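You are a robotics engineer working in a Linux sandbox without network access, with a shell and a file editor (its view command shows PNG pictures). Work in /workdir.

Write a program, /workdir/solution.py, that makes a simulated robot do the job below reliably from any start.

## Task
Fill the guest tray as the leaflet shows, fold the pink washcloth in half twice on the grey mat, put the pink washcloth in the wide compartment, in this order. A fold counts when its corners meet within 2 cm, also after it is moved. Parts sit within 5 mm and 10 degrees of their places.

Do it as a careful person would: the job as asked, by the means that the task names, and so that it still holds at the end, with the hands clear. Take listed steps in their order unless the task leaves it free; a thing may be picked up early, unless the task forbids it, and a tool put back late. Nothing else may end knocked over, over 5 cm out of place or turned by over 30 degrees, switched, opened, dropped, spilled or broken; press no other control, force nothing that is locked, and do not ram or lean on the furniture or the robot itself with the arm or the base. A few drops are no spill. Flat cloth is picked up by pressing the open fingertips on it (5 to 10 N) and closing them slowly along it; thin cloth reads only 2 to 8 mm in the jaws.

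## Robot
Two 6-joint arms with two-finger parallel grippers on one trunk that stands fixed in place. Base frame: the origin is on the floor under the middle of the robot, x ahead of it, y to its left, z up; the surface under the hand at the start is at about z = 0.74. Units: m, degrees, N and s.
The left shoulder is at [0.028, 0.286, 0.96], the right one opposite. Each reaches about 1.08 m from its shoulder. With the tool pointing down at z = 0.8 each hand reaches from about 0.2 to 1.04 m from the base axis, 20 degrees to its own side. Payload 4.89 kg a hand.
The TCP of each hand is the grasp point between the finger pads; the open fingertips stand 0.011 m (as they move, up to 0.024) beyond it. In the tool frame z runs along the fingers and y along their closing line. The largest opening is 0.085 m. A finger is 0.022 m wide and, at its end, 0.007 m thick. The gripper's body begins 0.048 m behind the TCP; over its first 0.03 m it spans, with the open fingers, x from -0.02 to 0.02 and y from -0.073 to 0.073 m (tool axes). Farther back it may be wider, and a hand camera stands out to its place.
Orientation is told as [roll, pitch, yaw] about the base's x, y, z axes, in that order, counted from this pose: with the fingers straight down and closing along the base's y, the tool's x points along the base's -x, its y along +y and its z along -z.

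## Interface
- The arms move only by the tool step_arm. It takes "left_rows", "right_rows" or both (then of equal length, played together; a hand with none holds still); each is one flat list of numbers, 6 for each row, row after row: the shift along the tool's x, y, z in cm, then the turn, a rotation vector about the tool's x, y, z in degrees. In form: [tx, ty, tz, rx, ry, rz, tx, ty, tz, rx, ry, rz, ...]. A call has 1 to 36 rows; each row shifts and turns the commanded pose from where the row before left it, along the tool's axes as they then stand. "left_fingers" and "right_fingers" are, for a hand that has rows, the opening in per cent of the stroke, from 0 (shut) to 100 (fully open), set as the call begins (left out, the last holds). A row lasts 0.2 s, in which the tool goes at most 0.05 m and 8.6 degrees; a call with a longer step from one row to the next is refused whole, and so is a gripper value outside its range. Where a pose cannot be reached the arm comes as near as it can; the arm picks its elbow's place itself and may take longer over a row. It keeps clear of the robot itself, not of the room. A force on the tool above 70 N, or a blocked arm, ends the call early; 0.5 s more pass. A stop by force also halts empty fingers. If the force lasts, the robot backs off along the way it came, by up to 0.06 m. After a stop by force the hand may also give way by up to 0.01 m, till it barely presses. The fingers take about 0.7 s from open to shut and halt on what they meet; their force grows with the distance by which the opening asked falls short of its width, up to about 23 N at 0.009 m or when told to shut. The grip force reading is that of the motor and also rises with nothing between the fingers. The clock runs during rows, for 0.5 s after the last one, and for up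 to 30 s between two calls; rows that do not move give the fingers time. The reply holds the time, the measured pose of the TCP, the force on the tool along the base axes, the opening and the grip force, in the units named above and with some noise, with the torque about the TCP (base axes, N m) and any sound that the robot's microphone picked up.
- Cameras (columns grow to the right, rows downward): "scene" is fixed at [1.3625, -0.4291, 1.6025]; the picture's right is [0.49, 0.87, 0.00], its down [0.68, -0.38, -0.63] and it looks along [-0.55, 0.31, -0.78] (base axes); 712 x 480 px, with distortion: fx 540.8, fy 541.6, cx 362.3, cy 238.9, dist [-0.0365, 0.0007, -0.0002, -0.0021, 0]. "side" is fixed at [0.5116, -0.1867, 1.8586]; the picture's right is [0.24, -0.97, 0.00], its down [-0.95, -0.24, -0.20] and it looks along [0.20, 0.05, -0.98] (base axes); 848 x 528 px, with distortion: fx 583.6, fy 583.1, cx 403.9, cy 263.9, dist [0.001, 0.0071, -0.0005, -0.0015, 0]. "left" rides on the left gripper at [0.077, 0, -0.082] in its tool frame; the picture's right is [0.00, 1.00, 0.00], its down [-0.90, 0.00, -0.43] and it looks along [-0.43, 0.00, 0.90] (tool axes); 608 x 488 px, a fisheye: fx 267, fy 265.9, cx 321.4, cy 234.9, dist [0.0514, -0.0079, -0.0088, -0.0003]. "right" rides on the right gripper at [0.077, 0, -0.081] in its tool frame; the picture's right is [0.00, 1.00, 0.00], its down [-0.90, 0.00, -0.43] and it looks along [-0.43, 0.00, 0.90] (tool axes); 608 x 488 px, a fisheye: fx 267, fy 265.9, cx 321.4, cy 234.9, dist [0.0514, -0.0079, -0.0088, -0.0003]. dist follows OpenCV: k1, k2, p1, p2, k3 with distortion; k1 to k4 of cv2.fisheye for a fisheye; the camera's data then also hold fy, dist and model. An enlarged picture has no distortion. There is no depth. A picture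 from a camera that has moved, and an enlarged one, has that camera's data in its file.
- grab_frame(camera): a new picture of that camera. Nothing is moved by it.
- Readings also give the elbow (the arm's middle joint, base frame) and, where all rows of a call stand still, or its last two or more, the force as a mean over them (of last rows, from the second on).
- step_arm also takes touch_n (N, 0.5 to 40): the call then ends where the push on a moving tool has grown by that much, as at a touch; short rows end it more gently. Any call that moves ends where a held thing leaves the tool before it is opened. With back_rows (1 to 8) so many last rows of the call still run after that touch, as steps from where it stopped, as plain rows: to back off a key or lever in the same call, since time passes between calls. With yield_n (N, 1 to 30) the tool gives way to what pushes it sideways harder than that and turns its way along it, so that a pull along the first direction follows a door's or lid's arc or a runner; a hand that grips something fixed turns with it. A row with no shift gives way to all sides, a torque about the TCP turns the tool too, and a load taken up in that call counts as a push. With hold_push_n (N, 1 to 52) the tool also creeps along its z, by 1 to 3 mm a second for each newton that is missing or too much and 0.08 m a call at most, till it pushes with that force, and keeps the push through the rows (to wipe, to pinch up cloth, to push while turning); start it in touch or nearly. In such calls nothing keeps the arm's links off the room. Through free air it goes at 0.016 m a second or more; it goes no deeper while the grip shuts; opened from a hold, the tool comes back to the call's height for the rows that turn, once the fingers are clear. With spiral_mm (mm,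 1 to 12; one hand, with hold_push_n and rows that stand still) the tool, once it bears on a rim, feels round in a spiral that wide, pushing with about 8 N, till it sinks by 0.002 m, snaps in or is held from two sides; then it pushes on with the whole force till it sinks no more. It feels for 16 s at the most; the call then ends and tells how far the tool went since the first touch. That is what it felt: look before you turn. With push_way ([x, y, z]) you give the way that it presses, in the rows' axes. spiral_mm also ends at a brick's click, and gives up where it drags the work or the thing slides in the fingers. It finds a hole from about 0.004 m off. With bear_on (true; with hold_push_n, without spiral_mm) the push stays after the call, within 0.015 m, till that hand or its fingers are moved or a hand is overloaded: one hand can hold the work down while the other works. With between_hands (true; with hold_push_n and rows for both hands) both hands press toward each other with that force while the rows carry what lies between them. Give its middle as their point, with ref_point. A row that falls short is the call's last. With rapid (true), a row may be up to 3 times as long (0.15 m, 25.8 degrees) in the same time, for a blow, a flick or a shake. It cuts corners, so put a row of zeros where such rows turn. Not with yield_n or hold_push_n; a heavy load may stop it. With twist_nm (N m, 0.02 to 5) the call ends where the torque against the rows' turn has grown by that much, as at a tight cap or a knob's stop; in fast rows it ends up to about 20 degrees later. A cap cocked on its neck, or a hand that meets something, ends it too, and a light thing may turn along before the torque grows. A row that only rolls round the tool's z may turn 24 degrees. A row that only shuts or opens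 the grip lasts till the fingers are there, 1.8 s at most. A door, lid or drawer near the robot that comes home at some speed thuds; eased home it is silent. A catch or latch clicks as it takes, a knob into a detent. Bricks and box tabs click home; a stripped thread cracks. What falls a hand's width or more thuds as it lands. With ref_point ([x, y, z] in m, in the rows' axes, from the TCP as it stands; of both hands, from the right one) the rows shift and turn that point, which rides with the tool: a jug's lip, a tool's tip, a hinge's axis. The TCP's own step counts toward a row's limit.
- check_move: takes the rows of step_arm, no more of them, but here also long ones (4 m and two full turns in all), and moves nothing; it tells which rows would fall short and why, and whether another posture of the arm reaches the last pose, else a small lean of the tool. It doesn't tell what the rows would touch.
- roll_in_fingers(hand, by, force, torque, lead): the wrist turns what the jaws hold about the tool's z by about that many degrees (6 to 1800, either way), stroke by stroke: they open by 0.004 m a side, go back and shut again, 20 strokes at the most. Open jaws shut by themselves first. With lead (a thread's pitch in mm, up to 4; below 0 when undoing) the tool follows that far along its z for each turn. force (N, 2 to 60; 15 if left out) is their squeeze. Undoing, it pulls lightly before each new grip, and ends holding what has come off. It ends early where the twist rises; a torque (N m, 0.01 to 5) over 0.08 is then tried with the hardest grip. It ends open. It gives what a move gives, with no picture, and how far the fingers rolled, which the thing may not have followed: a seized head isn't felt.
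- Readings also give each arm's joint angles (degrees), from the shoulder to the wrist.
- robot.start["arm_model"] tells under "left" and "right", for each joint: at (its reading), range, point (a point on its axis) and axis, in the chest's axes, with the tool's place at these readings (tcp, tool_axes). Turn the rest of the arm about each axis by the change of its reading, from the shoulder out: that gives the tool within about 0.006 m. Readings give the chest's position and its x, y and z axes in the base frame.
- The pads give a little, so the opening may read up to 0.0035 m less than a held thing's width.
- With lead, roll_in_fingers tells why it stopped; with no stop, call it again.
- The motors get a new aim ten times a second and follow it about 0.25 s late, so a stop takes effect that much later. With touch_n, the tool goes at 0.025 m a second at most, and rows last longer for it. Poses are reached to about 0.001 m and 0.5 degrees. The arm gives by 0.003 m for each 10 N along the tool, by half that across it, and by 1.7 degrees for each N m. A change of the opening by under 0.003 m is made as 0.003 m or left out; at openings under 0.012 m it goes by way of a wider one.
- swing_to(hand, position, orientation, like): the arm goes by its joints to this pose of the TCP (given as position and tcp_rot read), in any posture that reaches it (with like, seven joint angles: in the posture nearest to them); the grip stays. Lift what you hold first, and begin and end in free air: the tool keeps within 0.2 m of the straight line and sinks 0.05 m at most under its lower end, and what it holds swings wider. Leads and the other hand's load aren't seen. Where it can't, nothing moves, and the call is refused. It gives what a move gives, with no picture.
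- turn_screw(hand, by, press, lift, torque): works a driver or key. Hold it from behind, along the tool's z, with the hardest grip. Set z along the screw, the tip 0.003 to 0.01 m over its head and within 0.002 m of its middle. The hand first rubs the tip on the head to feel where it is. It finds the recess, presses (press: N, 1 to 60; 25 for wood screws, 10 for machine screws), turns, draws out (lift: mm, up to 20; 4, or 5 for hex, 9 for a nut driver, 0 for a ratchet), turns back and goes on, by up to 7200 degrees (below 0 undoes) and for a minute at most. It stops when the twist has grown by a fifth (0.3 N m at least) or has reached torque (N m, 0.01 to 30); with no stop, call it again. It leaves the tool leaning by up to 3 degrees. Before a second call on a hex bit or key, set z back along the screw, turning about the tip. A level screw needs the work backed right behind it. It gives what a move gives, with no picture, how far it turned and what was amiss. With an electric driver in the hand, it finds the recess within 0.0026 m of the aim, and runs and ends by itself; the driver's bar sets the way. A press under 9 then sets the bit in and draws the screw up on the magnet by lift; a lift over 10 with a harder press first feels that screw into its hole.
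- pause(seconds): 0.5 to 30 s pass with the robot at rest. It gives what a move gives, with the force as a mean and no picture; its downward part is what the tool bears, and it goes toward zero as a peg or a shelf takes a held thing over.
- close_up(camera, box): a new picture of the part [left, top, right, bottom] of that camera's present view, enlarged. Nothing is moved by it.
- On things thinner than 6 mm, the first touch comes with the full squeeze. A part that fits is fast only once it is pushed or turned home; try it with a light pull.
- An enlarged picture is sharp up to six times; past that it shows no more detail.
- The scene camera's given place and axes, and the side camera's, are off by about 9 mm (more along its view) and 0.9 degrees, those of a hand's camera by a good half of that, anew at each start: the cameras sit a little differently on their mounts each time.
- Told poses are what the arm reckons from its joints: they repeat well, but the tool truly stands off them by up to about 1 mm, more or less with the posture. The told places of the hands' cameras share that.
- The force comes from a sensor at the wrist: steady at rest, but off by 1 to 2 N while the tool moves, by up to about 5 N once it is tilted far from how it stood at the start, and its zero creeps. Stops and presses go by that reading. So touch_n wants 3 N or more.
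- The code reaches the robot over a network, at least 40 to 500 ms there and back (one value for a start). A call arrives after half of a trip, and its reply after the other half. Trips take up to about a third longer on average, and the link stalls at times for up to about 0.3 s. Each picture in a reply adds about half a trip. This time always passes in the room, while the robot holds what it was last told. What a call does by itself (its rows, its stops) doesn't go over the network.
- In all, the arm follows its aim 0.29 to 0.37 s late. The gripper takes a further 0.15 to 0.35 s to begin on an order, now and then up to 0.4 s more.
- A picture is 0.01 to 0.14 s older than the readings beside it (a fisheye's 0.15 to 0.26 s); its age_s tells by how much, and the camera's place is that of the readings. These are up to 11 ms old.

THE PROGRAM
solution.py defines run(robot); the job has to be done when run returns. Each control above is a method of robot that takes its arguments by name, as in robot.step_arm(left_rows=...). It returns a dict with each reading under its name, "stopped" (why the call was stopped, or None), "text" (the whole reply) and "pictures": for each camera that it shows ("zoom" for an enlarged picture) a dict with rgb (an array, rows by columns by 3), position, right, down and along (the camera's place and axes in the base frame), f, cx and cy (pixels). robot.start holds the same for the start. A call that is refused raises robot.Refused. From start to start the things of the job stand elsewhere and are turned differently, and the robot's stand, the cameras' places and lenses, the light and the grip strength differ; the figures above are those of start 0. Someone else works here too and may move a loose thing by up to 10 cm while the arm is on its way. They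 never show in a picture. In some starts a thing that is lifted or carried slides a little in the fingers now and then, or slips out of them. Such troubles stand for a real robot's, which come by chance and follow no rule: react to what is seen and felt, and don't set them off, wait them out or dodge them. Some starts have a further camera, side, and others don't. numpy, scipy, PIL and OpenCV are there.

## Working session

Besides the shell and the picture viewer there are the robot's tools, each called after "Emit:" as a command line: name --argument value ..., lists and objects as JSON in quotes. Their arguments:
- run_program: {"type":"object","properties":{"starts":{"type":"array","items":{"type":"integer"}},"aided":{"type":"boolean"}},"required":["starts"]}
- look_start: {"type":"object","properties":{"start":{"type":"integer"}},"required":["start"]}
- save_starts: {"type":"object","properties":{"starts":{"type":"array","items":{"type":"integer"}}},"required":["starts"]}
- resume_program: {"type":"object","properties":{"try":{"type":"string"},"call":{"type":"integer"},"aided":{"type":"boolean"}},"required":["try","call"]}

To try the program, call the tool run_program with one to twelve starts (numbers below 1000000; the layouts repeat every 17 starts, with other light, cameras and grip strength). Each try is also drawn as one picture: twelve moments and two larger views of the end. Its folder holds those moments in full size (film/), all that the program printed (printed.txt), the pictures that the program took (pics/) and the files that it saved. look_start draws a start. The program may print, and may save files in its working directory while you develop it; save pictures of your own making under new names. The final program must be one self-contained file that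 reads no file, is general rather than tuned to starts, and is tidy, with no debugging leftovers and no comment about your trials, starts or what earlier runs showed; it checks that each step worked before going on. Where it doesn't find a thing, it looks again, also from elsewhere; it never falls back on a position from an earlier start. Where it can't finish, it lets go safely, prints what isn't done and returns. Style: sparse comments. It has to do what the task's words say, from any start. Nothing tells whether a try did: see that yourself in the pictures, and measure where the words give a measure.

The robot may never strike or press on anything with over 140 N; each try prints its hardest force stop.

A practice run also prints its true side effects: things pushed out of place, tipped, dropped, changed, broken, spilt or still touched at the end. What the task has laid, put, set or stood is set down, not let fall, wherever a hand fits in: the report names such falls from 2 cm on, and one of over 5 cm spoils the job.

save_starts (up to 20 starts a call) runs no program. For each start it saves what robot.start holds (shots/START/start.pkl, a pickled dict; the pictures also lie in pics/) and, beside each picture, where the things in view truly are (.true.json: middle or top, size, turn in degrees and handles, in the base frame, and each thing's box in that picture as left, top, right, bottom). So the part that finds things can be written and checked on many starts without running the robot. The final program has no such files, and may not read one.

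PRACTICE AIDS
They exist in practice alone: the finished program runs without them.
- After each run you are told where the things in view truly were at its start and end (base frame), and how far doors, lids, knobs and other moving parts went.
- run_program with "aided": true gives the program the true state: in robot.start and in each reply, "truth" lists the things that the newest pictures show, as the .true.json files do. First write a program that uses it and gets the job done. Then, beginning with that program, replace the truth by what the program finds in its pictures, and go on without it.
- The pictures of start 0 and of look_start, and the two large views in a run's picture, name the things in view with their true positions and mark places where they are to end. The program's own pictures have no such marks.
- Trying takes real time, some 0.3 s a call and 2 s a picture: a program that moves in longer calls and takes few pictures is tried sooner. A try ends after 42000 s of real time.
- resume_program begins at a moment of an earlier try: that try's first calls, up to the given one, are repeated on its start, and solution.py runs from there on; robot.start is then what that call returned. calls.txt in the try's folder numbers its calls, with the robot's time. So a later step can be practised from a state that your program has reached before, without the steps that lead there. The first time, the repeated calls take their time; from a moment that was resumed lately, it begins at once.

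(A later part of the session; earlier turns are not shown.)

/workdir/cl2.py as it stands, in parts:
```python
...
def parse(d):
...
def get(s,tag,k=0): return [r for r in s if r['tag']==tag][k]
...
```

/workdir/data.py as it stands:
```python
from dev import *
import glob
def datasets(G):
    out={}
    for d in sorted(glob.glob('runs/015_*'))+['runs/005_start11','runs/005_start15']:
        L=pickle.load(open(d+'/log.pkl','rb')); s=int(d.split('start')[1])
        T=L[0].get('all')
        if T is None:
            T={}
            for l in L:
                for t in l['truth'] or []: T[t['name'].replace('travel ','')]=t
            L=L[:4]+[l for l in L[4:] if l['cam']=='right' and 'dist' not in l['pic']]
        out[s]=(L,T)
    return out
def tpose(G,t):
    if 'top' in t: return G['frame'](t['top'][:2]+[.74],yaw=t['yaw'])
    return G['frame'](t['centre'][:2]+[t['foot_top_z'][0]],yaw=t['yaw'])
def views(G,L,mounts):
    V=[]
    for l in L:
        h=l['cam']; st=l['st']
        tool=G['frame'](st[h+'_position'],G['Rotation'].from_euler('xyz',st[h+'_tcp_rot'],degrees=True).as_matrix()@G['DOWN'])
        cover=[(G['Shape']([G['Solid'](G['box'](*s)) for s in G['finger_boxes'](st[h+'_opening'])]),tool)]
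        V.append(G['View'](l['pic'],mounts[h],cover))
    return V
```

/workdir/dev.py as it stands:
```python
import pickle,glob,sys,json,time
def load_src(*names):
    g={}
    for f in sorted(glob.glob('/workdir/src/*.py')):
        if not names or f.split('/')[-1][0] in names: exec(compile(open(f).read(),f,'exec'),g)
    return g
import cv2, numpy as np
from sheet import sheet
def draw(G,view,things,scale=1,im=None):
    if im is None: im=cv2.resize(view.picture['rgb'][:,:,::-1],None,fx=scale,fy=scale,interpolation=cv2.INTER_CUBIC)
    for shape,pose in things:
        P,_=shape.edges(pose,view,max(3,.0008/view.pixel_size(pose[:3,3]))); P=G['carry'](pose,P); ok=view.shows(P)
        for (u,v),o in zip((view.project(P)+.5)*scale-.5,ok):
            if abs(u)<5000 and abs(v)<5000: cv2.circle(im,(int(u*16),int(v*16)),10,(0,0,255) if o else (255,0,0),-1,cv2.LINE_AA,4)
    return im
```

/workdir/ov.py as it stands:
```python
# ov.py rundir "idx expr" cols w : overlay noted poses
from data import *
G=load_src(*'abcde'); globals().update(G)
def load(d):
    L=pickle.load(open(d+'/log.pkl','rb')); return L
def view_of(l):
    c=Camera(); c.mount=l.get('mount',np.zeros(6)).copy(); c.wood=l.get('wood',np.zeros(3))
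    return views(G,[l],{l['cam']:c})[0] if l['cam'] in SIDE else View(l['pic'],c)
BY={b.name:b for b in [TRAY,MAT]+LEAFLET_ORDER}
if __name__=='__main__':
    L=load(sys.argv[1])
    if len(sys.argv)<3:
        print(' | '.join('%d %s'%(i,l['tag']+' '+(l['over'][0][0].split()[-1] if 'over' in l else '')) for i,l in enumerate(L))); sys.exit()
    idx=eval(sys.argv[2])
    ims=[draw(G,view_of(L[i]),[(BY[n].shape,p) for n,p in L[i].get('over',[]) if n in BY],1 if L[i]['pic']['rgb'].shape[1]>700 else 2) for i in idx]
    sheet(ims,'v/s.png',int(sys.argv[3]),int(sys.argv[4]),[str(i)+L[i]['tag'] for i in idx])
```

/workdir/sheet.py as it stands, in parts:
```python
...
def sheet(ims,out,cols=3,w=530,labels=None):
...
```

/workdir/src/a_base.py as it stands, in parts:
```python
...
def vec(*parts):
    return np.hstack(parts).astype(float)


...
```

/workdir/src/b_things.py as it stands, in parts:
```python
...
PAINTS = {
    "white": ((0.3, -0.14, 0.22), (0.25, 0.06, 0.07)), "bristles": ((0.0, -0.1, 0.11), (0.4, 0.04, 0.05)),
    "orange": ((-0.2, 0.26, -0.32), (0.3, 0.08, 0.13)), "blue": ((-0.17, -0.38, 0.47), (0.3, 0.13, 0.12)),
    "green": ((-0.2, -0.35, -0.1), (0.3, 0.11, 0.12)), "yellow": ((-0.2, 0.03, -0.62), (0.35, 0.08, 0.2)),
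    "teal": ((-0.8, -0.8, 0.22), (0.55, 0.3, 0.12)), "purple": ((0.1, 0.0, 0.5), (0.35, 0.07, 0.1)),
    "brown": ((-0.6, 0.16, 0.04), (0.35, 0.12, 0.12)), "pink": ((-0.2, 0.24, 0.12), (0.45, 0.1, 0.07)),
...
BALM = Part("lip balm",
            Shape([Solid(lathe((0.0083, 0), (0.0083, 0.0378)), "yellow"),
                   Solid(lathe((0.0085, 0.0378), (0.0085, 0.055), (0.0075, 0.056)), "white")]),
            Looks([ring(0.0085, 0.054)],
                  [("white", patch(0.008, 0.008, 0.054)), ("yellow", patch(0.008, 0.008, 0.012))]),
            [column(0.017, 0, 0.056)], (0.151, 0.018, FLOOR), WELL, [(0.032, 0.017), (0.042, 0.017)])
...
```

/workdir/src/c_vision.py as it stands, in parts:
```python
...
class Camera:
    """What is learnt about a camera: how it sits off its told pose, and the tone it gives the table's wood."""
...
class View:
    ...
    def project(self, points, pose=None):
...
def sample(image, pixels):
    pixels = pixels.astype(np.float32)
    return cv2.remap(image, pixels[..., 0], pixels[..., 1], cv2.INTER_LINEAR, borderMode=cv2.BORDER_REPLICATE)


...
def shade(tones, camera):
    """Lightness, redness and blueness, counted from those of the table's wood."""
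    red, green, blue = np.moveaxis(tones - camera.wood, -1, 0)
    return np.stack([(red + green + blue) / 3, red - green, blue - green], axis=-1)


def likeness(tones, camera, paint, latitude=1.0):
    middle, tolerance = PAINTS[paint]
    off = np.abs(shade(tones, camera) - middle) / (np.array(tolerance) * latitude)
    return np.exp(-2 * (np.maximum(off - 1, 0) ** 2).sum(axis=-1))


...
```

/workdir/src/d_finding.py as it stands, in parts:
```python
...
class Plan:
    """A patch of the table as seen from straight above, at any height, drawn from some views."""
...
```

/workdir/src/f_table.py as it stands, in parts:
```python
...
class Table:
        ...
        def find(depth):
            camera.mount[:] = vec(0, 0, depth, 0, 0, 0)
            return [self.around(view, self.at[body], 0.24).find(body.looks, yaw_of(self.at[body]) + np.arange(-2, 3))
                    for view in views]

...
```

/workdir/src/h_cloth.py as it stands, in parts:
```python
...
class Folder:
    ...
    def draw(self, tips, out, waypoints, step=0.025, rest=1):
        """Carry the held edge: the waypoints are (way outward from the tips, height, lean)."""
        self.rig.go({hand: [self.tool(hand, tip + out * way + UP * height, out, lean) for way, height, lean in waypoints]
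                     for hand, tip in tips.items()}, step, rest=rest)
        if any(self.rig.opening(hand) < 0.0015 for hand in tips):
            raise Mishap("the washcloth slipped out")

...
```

```bash
cd /workdir && cat > cl3.py <<'E'
from cl2 import *
B=[]
for d in sorted(sum((glob.glob('runs/'+p+'*') for p in sys.argv[1:]),[])):
    S=parse(d)
    if len(S)<3: continue
    s=S[1]; dn=get(s,'down'); aw=get(s,'away'); op=get(s,'open'); pr=get(s,'press'); sh=get(s,'shut'); dr=get(s,'dragged'); t=dn['tips']['l'][:3]
    r=lambda st,k:list(st['c'][k]-st['tips']['l'][:3])
    B.append([int(d[5:8]),int(d.split('start')[1]),t[1]-aw['c'][3,1],t[1]-aw['c'][0,1],t[1]-op['c'][3,1]]+r(sh,0)+r(sh,3)+r(dn,0)+r(dn,3)+[dn['tips']['l'][3]*10,pr['tips']['l'][2],sh['tips']['l'][2]])
B=np.array(B,float); B=B[np.argsort(B[:,2])]
print('run start un4 un3 un4open | shut c0 xyz, c3 xyz | down c0 xyz, c3 xyz | w zpress zshut')
for b in B: print(' '.join('%4.0f'%x for x in b))
print(' '.join('%4.1f'%np.corrcoef(B[:,2],B[:,k])[0,1] for k in range(B.shape[1])))
E
python3 cl3.py 027 028
```

```text
run start un4 un3 un4open | shut c0 xyz, c3 xyz | down c0 xyz, c3 xyz | w zpress zshut
  28   70   42   48   42   46    7   44   30   37   -2   49    6   37   36   35   -1   71    8    8
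  27   53   44   56   44   52   17   16   44   22    2   56   14    8   45   19   -1   79    7    7
  28   59   44   58   44   44   32    8   29   31    4   53   19    8   42   22    1   84    7    8
  28   66   45   53   45   50   21   16   40   30   -1   53   16   14   40   28   -1   84    8    7
  27   61   45   57   45   47   26   30   27   30    9   53   19   24   37   26    5   72    6    8
  27   55   46   56   46   51   20   28   35   28   15   56   13   22   44   24   13   86    7    8
  27   58   47   61   47   51   17    8   44   20   -3   51   16    7   42   22   -1   77   10    9
  27   64   48   57   48   53   15   23   30   33    9   54   11   20   38   29    6   85    7    7
  28   75   48   57   48   40   11   49   29   38   -1   40  -12   46   33   36   12   79    6    7
  28   49   48   56   48   46   33    3   28   35    2   54   22    6   32   33    3   71    8    9
  28   82   50   56   50   43   15   41   27   34   -1   45   -2   41   29   33    3   85    6    7
  28   69   51   56   51   50   29   22   26   34    0   56   22   16   22   34    1   76    6    6
  27   54   52   61   52   47   25   19   26   33   -2   50   22   18   19   30   -2   76    7    8
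  28   46   52   56   52   46   28   27   25   32   -1   51   20   25   21   31   -2   72    6    7
  27   52   54   58   54   48    9   41   27   36    0   45  -18   38   31   33    3   85    7    7
  28   56   55   61   55   47    6   44   28   37   -1   50    5   39   27   38    2   75    6    7
  28   53   55   60   55   49   25   23   27   36    3   55   17   17   30   35    8   77    7    8
  28   63   55   59   55   47   33    7   25   36   -2   54   26   10   26   35    1   80    7    8
  27   57   58   65   58   46   31   10   26   36    0   55   19   11   34   34    7   72    7    8
 0.0 -0.2  1.0  0.7  1.0 -0.1  0.2 -0.0 -0.6  0.5 -0.3 -0.0 -0.0  0.1 -0.7  0.6  0.1 -0.1 -0.3 -0.1
```

```bash
cd /workdir; cat > v1.py <<'E'
import sys; arg=sys.argv[1:]; sys.argv=['']
from ov import *
import glob
ims=[];names=[]
for s in (70,56,53):
    L=load(glob.glob('runs/028*%d'%s)[0]); g=[l for l in L if 'glance' in l['tag']]
    for l in g[-2:]: ims.append(l['pic']['rgb'][:,:,::-1]); names.append(str(s))
sheet(ims,'v/s.png',3,560,names)
E
python3 v1.py
```

```text
(no output)
```

View /workdir/v/s.png

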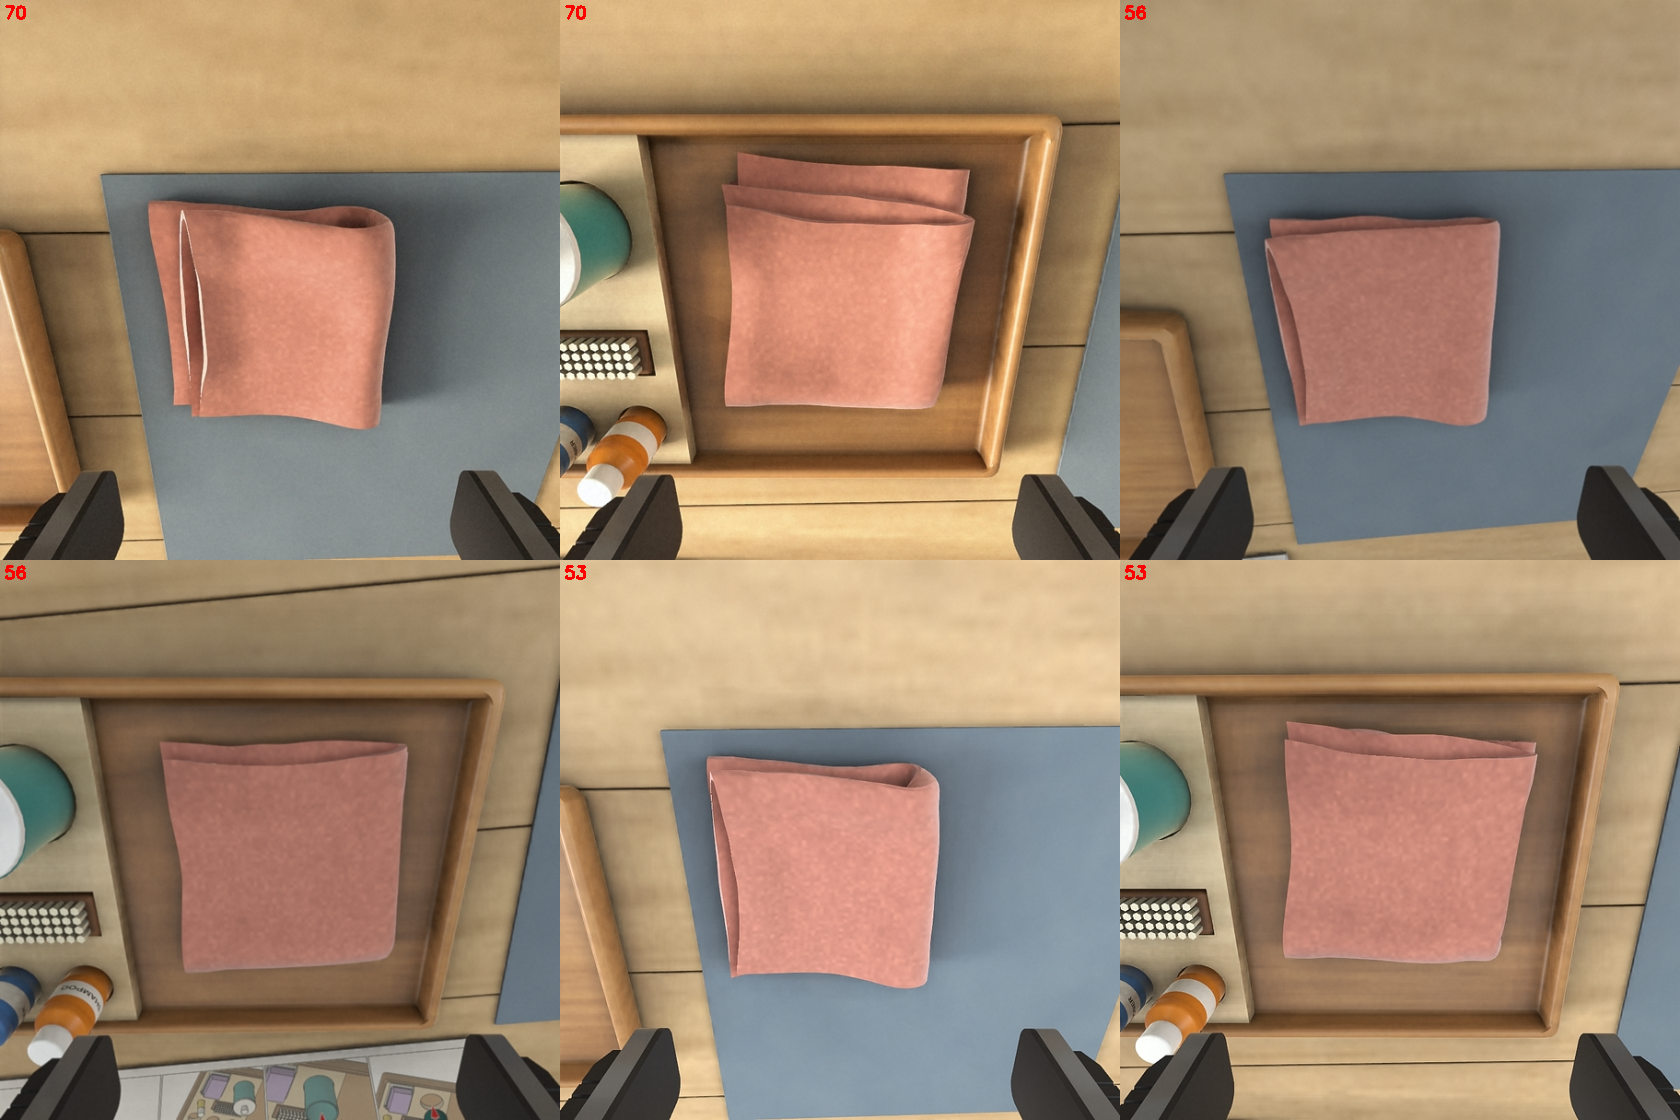

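```bash
cd /workdir; for p in dish brush balm; do for d in runs/028*; do echo -n "${d: -2} "; grep " $p \(at\|held\|down\|spiral\)" $d/notes.txt | head -5 | awk '{ if ($4=="down"||$4=="spiral") printf "%s %d | ", substr($4,1,2),$5*1000; else if (NR!=2) printf "%s %s %s %s L%s | ", $4,$7,$8,$9,$(NF-2) }'; grep -A2 " $p held" $d/notes.txt | grep " tray tray" | head -2 | tail -1 | awk '{printf "tray %s %s %s", $7,$8,$9}'; echo; done; done; grep -n "balm" runs/028_start77/notes.txt | head -12; python3 ov.py runs/028_start77 | cut -c900-1500
```

```text
46 at -0.4 -0.3 0.6 L0.0/0 | held 1.5 0.1 -1.3 L0.2/1 | do 12 | sp -2 | tray -0.4 0.6 0.2
49 at -0.4 -1.2 -0.4 L0.0/0 | held 1.3 0.4 -1.6 L0.6/0 | do 15 | sp 1 | tray -0.2 -0.4 -0.9
53 at -1.2 0.9 -1.5 L0.0/0 | held -0.3 0.7 -1.4 L0.2/0 | do -1 | tray -0.8 1.1 -1.4
56 at -0.3 -0.7 -0.2 L0.0/0 | held -0.7 0.4 -0.2 L0.6/0 | do 1 | tray -0.4 -0.5 -0.6
59 at -1.2 -0.6 -0.8 L0.0/0 | held -0.7 -0.4 -0.4 L0.2/0 | do 15 | sp 1 | tray -1.9 0.6 -0.9
63 at -1.1 -0.7 -0.4 L0.0/0 | held 2.0 0.3 -2.6 L0.8/2 | do 0 | tray -0.9 0.0 -0.5
66 at 0.0 -1.0 -0.6 L0.0/0 | held -0.4 -0.3 -0.5 L0.3/0 | do 0 | tray -0.2 0.2 -1.1
69 at 0.3 0.4 -0.9 L0.0/0 | held 0.8 0.2 -1.2 L0.2/0 | do 8 | tray -0.4 1.3 -1.2
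70 at -0.4 0.2 -0.8 L0.0/0 | held 0.6 -0.6 -1.0 L0.8/1 | do 0 | tray 0.5 0.2 -0.5
75 at 0.4 -0.9 0.5 L0.0/0 | held -0.6 0.6 -1.6 L1.0/2 | at 1.4 -0.3 0.3 L0.0/0 | held 0.5 -0.7 0.1 L0.4/0 | tray -0.4 0.8 -0.0
77 at 0.0 -0.5 -0.7 L0.0/0 | held -0.4 -2.7 5.4 L0.8/2 | do 20 | sp 6 | tray 0.4 -1.0 -1.3
82 at -0.9 0.7 -0.3 L0.0/0 | held 0.0 0.4 0.7 L2.1/0 | do 11 | sp 3 | tray 0.7 -0.5 -0.4
46 at -0.0 0.0 0.4 L0.0/0 | held -0.1 -0.0 0.4 L0.9/1 | do 0 | tray 0.0 0.5 0.0
49 at -0.4 -0.6 0.2 L0.0/0 | held -0.7 -0.1 0.7 L1.8/1 | do 1 | tray -0.1 -0.1 -0.8
53 at -1.0 0.9 -1.1 L0.0/0 | held -0.8 0.7 -1.5 L0.5/0 | do 1 | tray -0.8 0.9 -1.7
56 at -0.3 0.4 0.3 L0.0/0 | held 0.0 -0.9 -0.2 L0.8/1 | do 0 | tray -0.3 -0.6 -0.7
59 at -0.2 -0.3 -0.3 L0.0/0 | held -0.9 0.4 -0.3 L0.9/1 | do 1 | tray -2.0 0.1 -1.0
63 at -0.2 -0.5 -0.4 L0.0/0 | held -0.3 -1.0 0.6 L0.4/2 | do 14 | sp 2 | tray -0.7 -0.1 -0.6
66 at -0.2 -1.2 0.7 L0.0/0 | held -0.1 -0.1 1.2 L0.6/1 | do 2 | tray 0.1 -0.3 -0.5
69 at -0.1 -0.2 -0.6 L0.0/0 | held -0.4 0.6 -0.7 L1.1/1 | do 0 | tray -0.3 0.5 -1.1
70 at -0.2 0.3 0.1 L0.0/0 | held -0.5 5.4 1.9 L1.8/1 | do 22 | sp 10 | tray -0.4 -0.0 -0.6
75 at 0.4 -0.5 1.3 L0.0/0 | held -0.1 3.5 1.2 L3.3/1 | do 19 | sp 11 | tray 1.3 -0.7 0.4
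77 at -0.6 -0.6 -0.1 L0.0/0 | held 1.2 -0.6 0.7 L0.1/0 | do 0 | tray 0.6 -1.2 -1.4
82 at -0.4 0.1 -0.5 L0.0/0 | held -0.1 0.9 -0.8 L0.7/1 | do 1 | tray 0.4 0.1 -0.8
46 at 0.2 0.4 0.5 L0.0/0 | held 0.0 0.5 0.5 L0.9/0 | do 1 | tray 0.2 0.6 0.2
49 at -1.3 -0.3 -0.2 L0.0/0 | held -0.7 -0.4 -0.2 L1.2/1 | do 1 | tray -1.0 -0.2 -0.7
53 at -0.8 0.3 -1.0 L0.0/0 | held -0.4 1.1 -1.8 L0.4/1 | do 0 | tray -0.3 1.0 -1.6
56 at -1.6 -0.4 -0.1 L0.0/0 | held -0.5 0.6 -0.2 L2.9/2 | do 16 | sp 2 | tray -0.3 0.0 -0.6
59 at -0.4 0.9 -1.1 L0.0/0 | held 0.5 0.0 -1.7 L0.3/1 | at -0.3 -0.7 -0.5 L0.0/0 | held -0.4 -0.9 -1.0 L0.3/1 | tray -1.5 -0.1 -0.9
63 at -0.4 0.0 -0.0 L0.0/0 | held -0.3 0.1 -0.6 L1.0/1 | do 0 | tray -1.1 -0.2 -0.7
66 at -1.0 -0.4 -0.3 L0.0/0 | held 0.0 0.0 -0.1 L0.9/0 | do 15 | sp 2 | tray -0.1 -0.2 -0.8
69 at 0.1 -0.1 -0.5 L0.0/0 | held -0.3 0.6 -1.5 L0.6/0 | do -1 | tray -1.7 -0.0 -0.1
70 at -0.1 -0.6 -0.2 L0.0/0 | held 0.3 0.5 -0.5 L0.4/0 | do 1 | tray 0.8 -0.1 -0.5
75 at 0.4 -0.6 1.0 L0.0/0 | held 0.4 -0.3 1.4 L1.5/1 | do 16 | sp 2 | tray 1.2 0.1 0.3
77 
82 at -0.6 -0.4 0.1 L0.0/0 | held -0.6 0.3 -1.0 L0.5/0 | do 15 | sp 1 | tray 0.6 0.7 -0.7
7:[18] t35 balm rest 1.154 score 0.47 lean 0
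8:[18] t35 balm rest 0.424 score 0.14 lean 89
81:[108] t211 balm rest 1.168 score 0.41 lean 0
82:[108] t211 balm rest 0.387 score 0.16 lean 89
94:[117] t236 balm rest 1.078 score 0.41 lean 0
95:[117] t236 balm rest 0.362 score 0.15 lean 89
107:[126] t261 balm rest 1.140 score 0.43 lean 0
108:[126] t261 balm rest 0.403 score 0.16 lean 89
120:[135] t287 balm rest 1.038 score 0.39 lean 0
121:[135] t287 balm rest 0.290 score 0.14 lean 89
133:[144] t314 balm rest 1.190 score 0.46 lean 0
134:[144] t314 balm rest 0.361 score 0.16 lean 89
```

```bash
cd /workdir && for x in 70:brush 75:brush 77:dish 69:dish; do grep " ${x#*:} \(at\|held\|down\|spiral\|slid\|seated\)" runs/028_start${x%:*}/notes.txt | head -9 | cut -c1-100; echo; done; python3 - <<'E'
import sys; sys.argv=['']
from ov import *
for s in (70,75,77,59):
    L=load('runs/028_start%d'%s); print(s,[(i,l['n'],l['tag'].strip()[:12]) for i,l in enumerate(L) if (l['n']<52 and 'held' in l['tag']) or (s==77 and 95<l['n']<110) or (s==59 and 199<l['n']<215)])
E
```

```text
[24] t66 brush at 1.011 err -0.2  0.3  0.1 yaw -0.1 lean 0.0/0 z 0.74
[29] t75 brush held 1.045 err  0.3 -0.9 -0.1 yaw -0.5 lean 0.7/0 z 0.789
[31] t79 brush held 0.899 err -0.5  5.4  1.9 yaw -0.1 lean 1.8/1 z 0.77
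[33] t83 brush down 0.022 
[34] t88 brush spiral 0.010 
[35] t88 brush held 0.987 err -0.2  0.1  5.3 yaw 0.4 lean 5.8/0 z 0.746
[36] t93 brush slid 0.010 
[38] t95 brush held 0.989 err  0.2 -0.9  0.3 yaw 0.1 lean 2.9/2 z 0.778
[40] t99 brush held 0.965 err -0.7 -0.5  0.1 yaw -0.7 lean 1.3/1 z 0.768

[24] t72 brush at 1.054 err  0.4 -0.5  1.3 yaw -0.0 lean 0.0/0 z 0.74
[29] t82 brush held 1.189 err  0.3 -0.8  1.2 yaw -0.1 lean 0.6/0 z 0.788
[31] t86 brush held 1.084 err -0.1  3.5  1.2 yaw 0.2 lean 3.3/1 z 0.77
[33] t91 brush down 0.019 
[34] t103 brush spiral 0.011 
[35] t103 brush held 1.057 err  0.8 -0.3  7.8 yaw -0.4 lean 1.2/5 z 0.746
[37] t107 brush held 1.137 err  1.5 -2.0  3.6 yaw -0.3 lean 5.7/6 z 0.778
[39] t111 brush held 1.102 err  0.7 -0.7  2.0 yaw -0.2 lean 0.1/0 z 0.767
[41] t118 brush down 0.003 

[42] t100 dish at 1.434 err  0.0 -0.5 -0.7 yaw 0.4 lean 0.0/0 z 0.74
[47] t109 dish held 1.348 err  0.1 -1.7 -2.1 yaw 0.2 lean 1.5/0 z 0.79
[49] t112 dish held 1.326 err -0.4 -2.7  5.4 yaw -0.2 lean 0.8/2 z 0.769
[51] t116 dish down 0.020 
[52] t121 dish spiral 0.006 
[53] t121 dish held 1.279 err -0.5 -2.1  5.1 yaw -0.5 lean 2.9/0 z 0.746
[55] t124 dish held 1.298 err -0.4 -3.2  4.7 yaw -0.4 lean 1.7/1 z 0.785
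[57] t128 dish held 1.292 err  0.1 -1.4 -1.6 yaw -0.4 lean 0.6/2 z 0.776
[59] t131 dish held 1.336 err  0.5 -0.0  0.1 yaw 0.1 lean 4.1/2 z 0.755

[42] t112 dish at 1.345 err  0.3  0.4 -0.9 yaw 0.5 lean 0.0/0 z 0.74
[47] t122 dish held 1.223 err  0.2 -0.4 -1.1 yaw 0.1 lean 0.4/0 z 0.791
[49] t126 dish held 1.196 err  0.8  0.2 -1.2 yaw 0.5 lean 0.2/0 z 0.769
[51] t132 dish down 0.008 
[61] t160 dish seated 1.034 err -0.5 -4.6 -0.4 yaw 0.3 lean 0.4/0 z 0.746
[191] t444 dish seated 1.290 err  0.1  0.1 -0.9 yaw 0.1 lean 0.1/0 z 0.746

70 [(12, 29, 'held tray'), (13, 31, 'held tray'), (14, 35, 'held'), (15, 38, 'held tray'), (16, 40, 'held tray')]
75 [(12, 29, 'held tray'), (13, 31, 'held tray'), (14, 35, 'held'), (15, 37, 'held tray'), (16, 39, 'held tray')]
77 [(12, 29, 'held tray'), (13, 31, 'held tray'), (17, 47, 'held tray'), (18, 49, 'held tray'), (32, 99, 'seated'), (33, 101, ''), (34, 104, ''), (35, 105, ''), (36, 107, ''), (37, 108, '')]
59 [(12, 29, 'held tray'), (13, 31, 'held tray'), (17, 47, 'held tray'), (18, 49, 'held tray'), (59, 200, 'tray seated '), (60, 202, 'tray seated'), (61, 204, 'tray seated'), (62, 206, ''), (63, 207, ''), (64, 209, ''), (65, 210, ''), (66, 212, 'seated'), (67, 214, 'tray seated ')]
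```

```bash
cd /workdir && cat > v1.py <<'E'
import sys; arg=sys.argv[1:]; sys.argv=['']
from ov import *
import glob
ims=[];names=[]
for s,i in eval(arg[0]):
    l=load(glob.glob('runs/%s*start%d'%(arg[1],s))[0])[i]
    ims.append(draw(G,view_of(l),[(BY[n].shape,p) for n,p in l.get('over',[]) if n in BY and n!='guest tray'],1 if l['pic']['rgb'].shape[1]>700 else 2)); names.append('%d/%d'%(s,i))
sheet(ims,'v/s.png',int(arg[2]),int(arg[3]),names)
E
python3 v1.py "[(70,13),(75,13),(77,18),(77,33),(59,59),(59,61)]" 028 3 580
```

```text
(no output)
```

View /workdir/v/s.png

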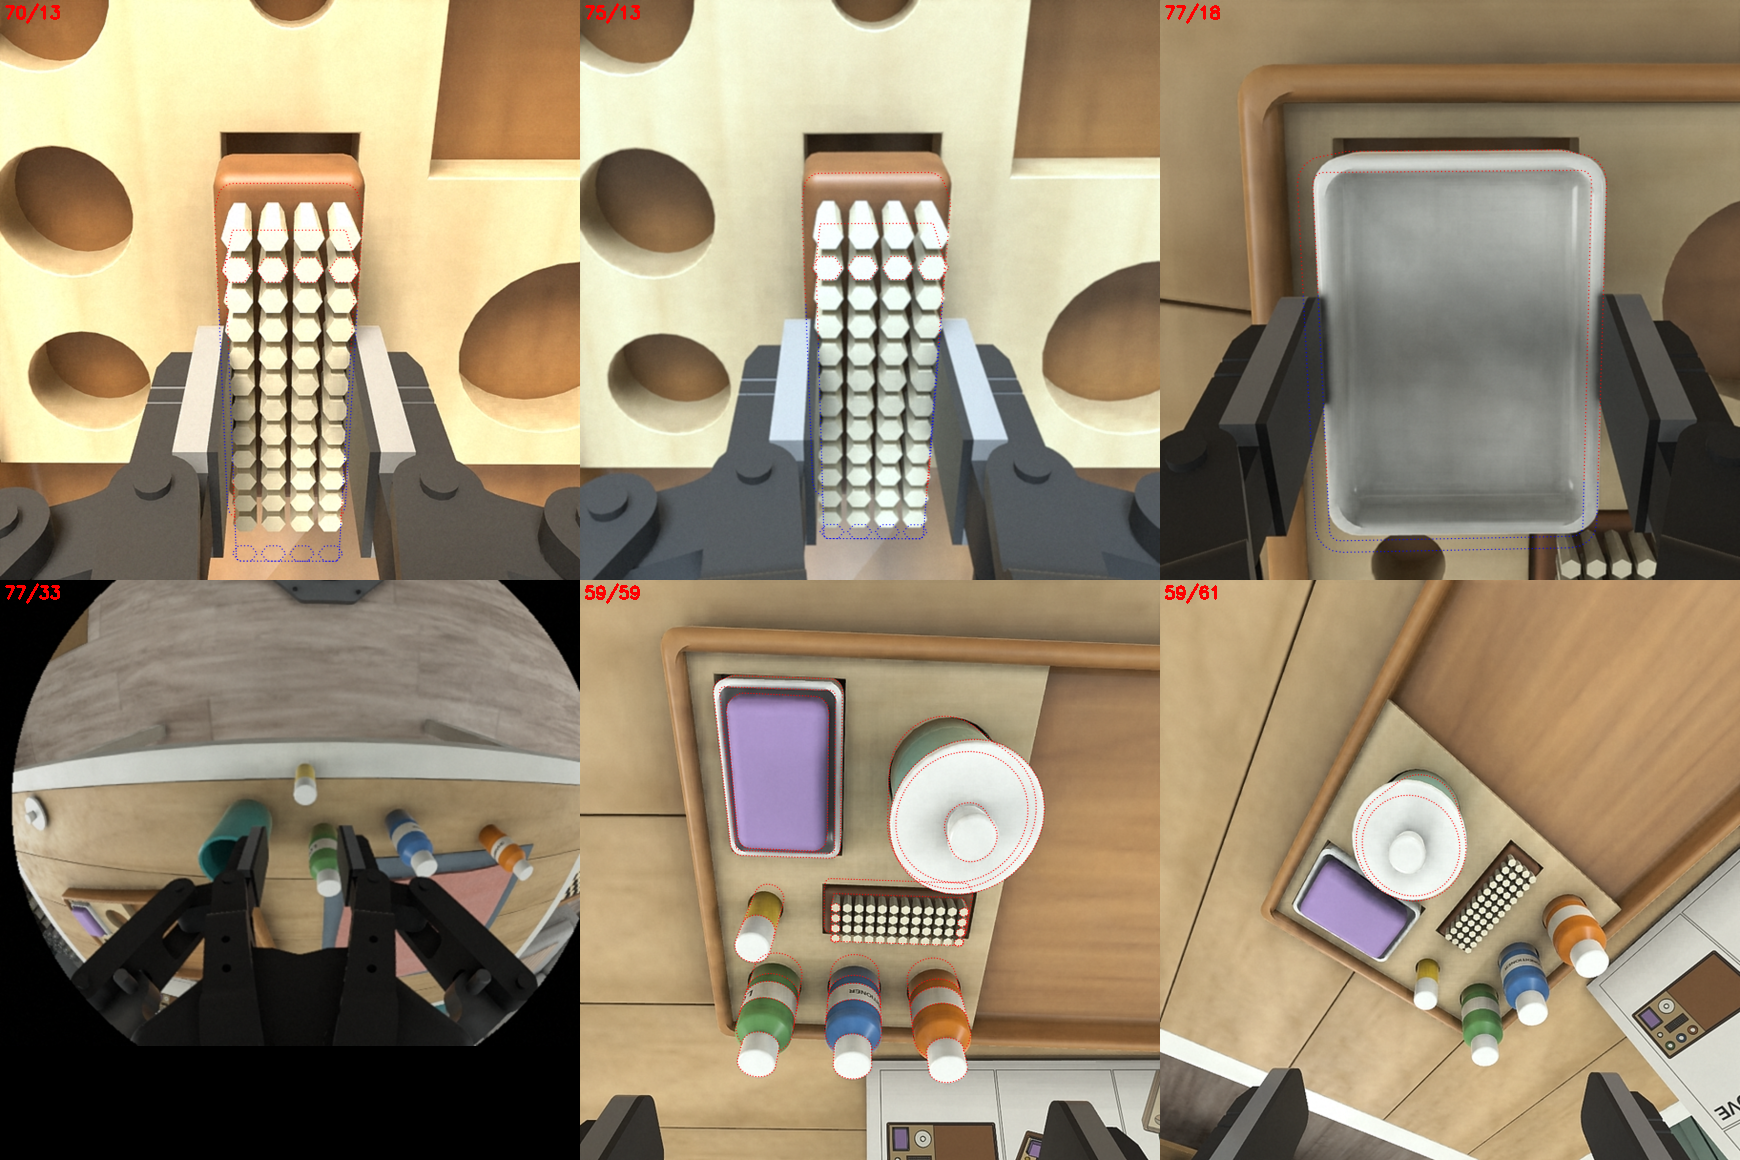

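```bash
cd /workdir && cat data.py | head -30; cat > m22.py <<'E'
import sys; arg=sys.argv[1:]; sys.argv=['']
from ov import *
G=load_src(*'abcdefg'); globals().update(G); G['note']=lambda *a:print(a[0],a[1].name,a[3:],a[2][:3,3].round(3))
L=load('runs/028_start77'); l=L[33]; o=[x for x in L if 'mount' in x and x['cam']==l['cam']][-1]; l['mount']=o['mount']; l['wood']=o['wood']
v=views(G,[l],{l['cam']:Camera()})[0]; v.camera.mount=l['mount']; v.camera.wood=l['wood']
p=Plan([v],vec(.6,-.11),vec(.66,-.05)); print(p.find(BALM.looks))
for paint,pts in BALM.looks.paints:
    px=v.project(pts+[.629,-.082,.74]); t=sample(v.tones,px[None]); print(paint,shade(t,v.camera).mean((0,1)).round(2),likeness(t,v.camera,paint).mean(),PAINTS[paint])
u,w=v.project(vec(.629,-.082,.77)).astype(int); cv2.imwrite('v/s.png',cv2.resize(l['pic']['rgb'][w-50:w+50,u-60:u+60,::-1],None,fx=4,fy=4))
E
python3 m22.py
```

```text
from dev import *
import glob
def datasets(G):
    out={}
    for d in sorted(glob.glob('runs/015_*'))+['runs/005_start11','runs/005_start15']:
        L=pickle.load(open(d+'/log.pkl','rb')); s=int(d.split('start')[1])
        T=L[0].get('all')
        if T is None:
            T={}
            for l in L:
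                for t in l['truth'] or []: T[t['name'].replace('travel ','')]=t
            L=L[:4]+[l for l in L[4:] if l['cam']=='right' and 'dist' not in l['pic']]
        out[s]=(L,T)
    return out
def tpose(G,t):
    if 'top' in t: return G['frame'](t['top'][:2]+[.74],yaw=t['yaw'])
    return G['frame'](t['centre'][:2]+[t['foot_top_z'][0]],yaw=t['yaw'])
def views(G,L,mounts):
    V=[]
    for l in L:
        h=l['cam']; st=l['st']
        tool=G['frame'](st[h+'_position'],G['Rotation'].from_euler('xyz',st[h+'_tcp_rot'],degrees=True).as_matrix()@G['DOWN'])
        cover=[(G['Shape']([G['Solid'](G['box'](*s)) for s in G['finger_boxes'](st[h+'_opening'])]),tool)]
        V.append(G['View'](l['pic'],mounts[h],cover))
    return V
(array([[ 1.   ,  0.   ,  0.   ,  0.628],
       [ 0.   ,  1.   ,  0.   , -0.084],
       [ 0.   ,  0.   ,  1.   ,  0.74 ],
       [ 0.   ,  0.   ,  0.   ,  1.   ]]), np.float32(0.17334324))
white [ 0.37 -0.14  0.21] 1.0 ((0.3, -0.14, 0.22), (0.25, 0.06, 0.07))
yellow [-0.07 -0.07 -0.05] 0.07515007259871619 ((-0.2, 0.03, -0.62), (0.35, 0.08, 0.2))
```

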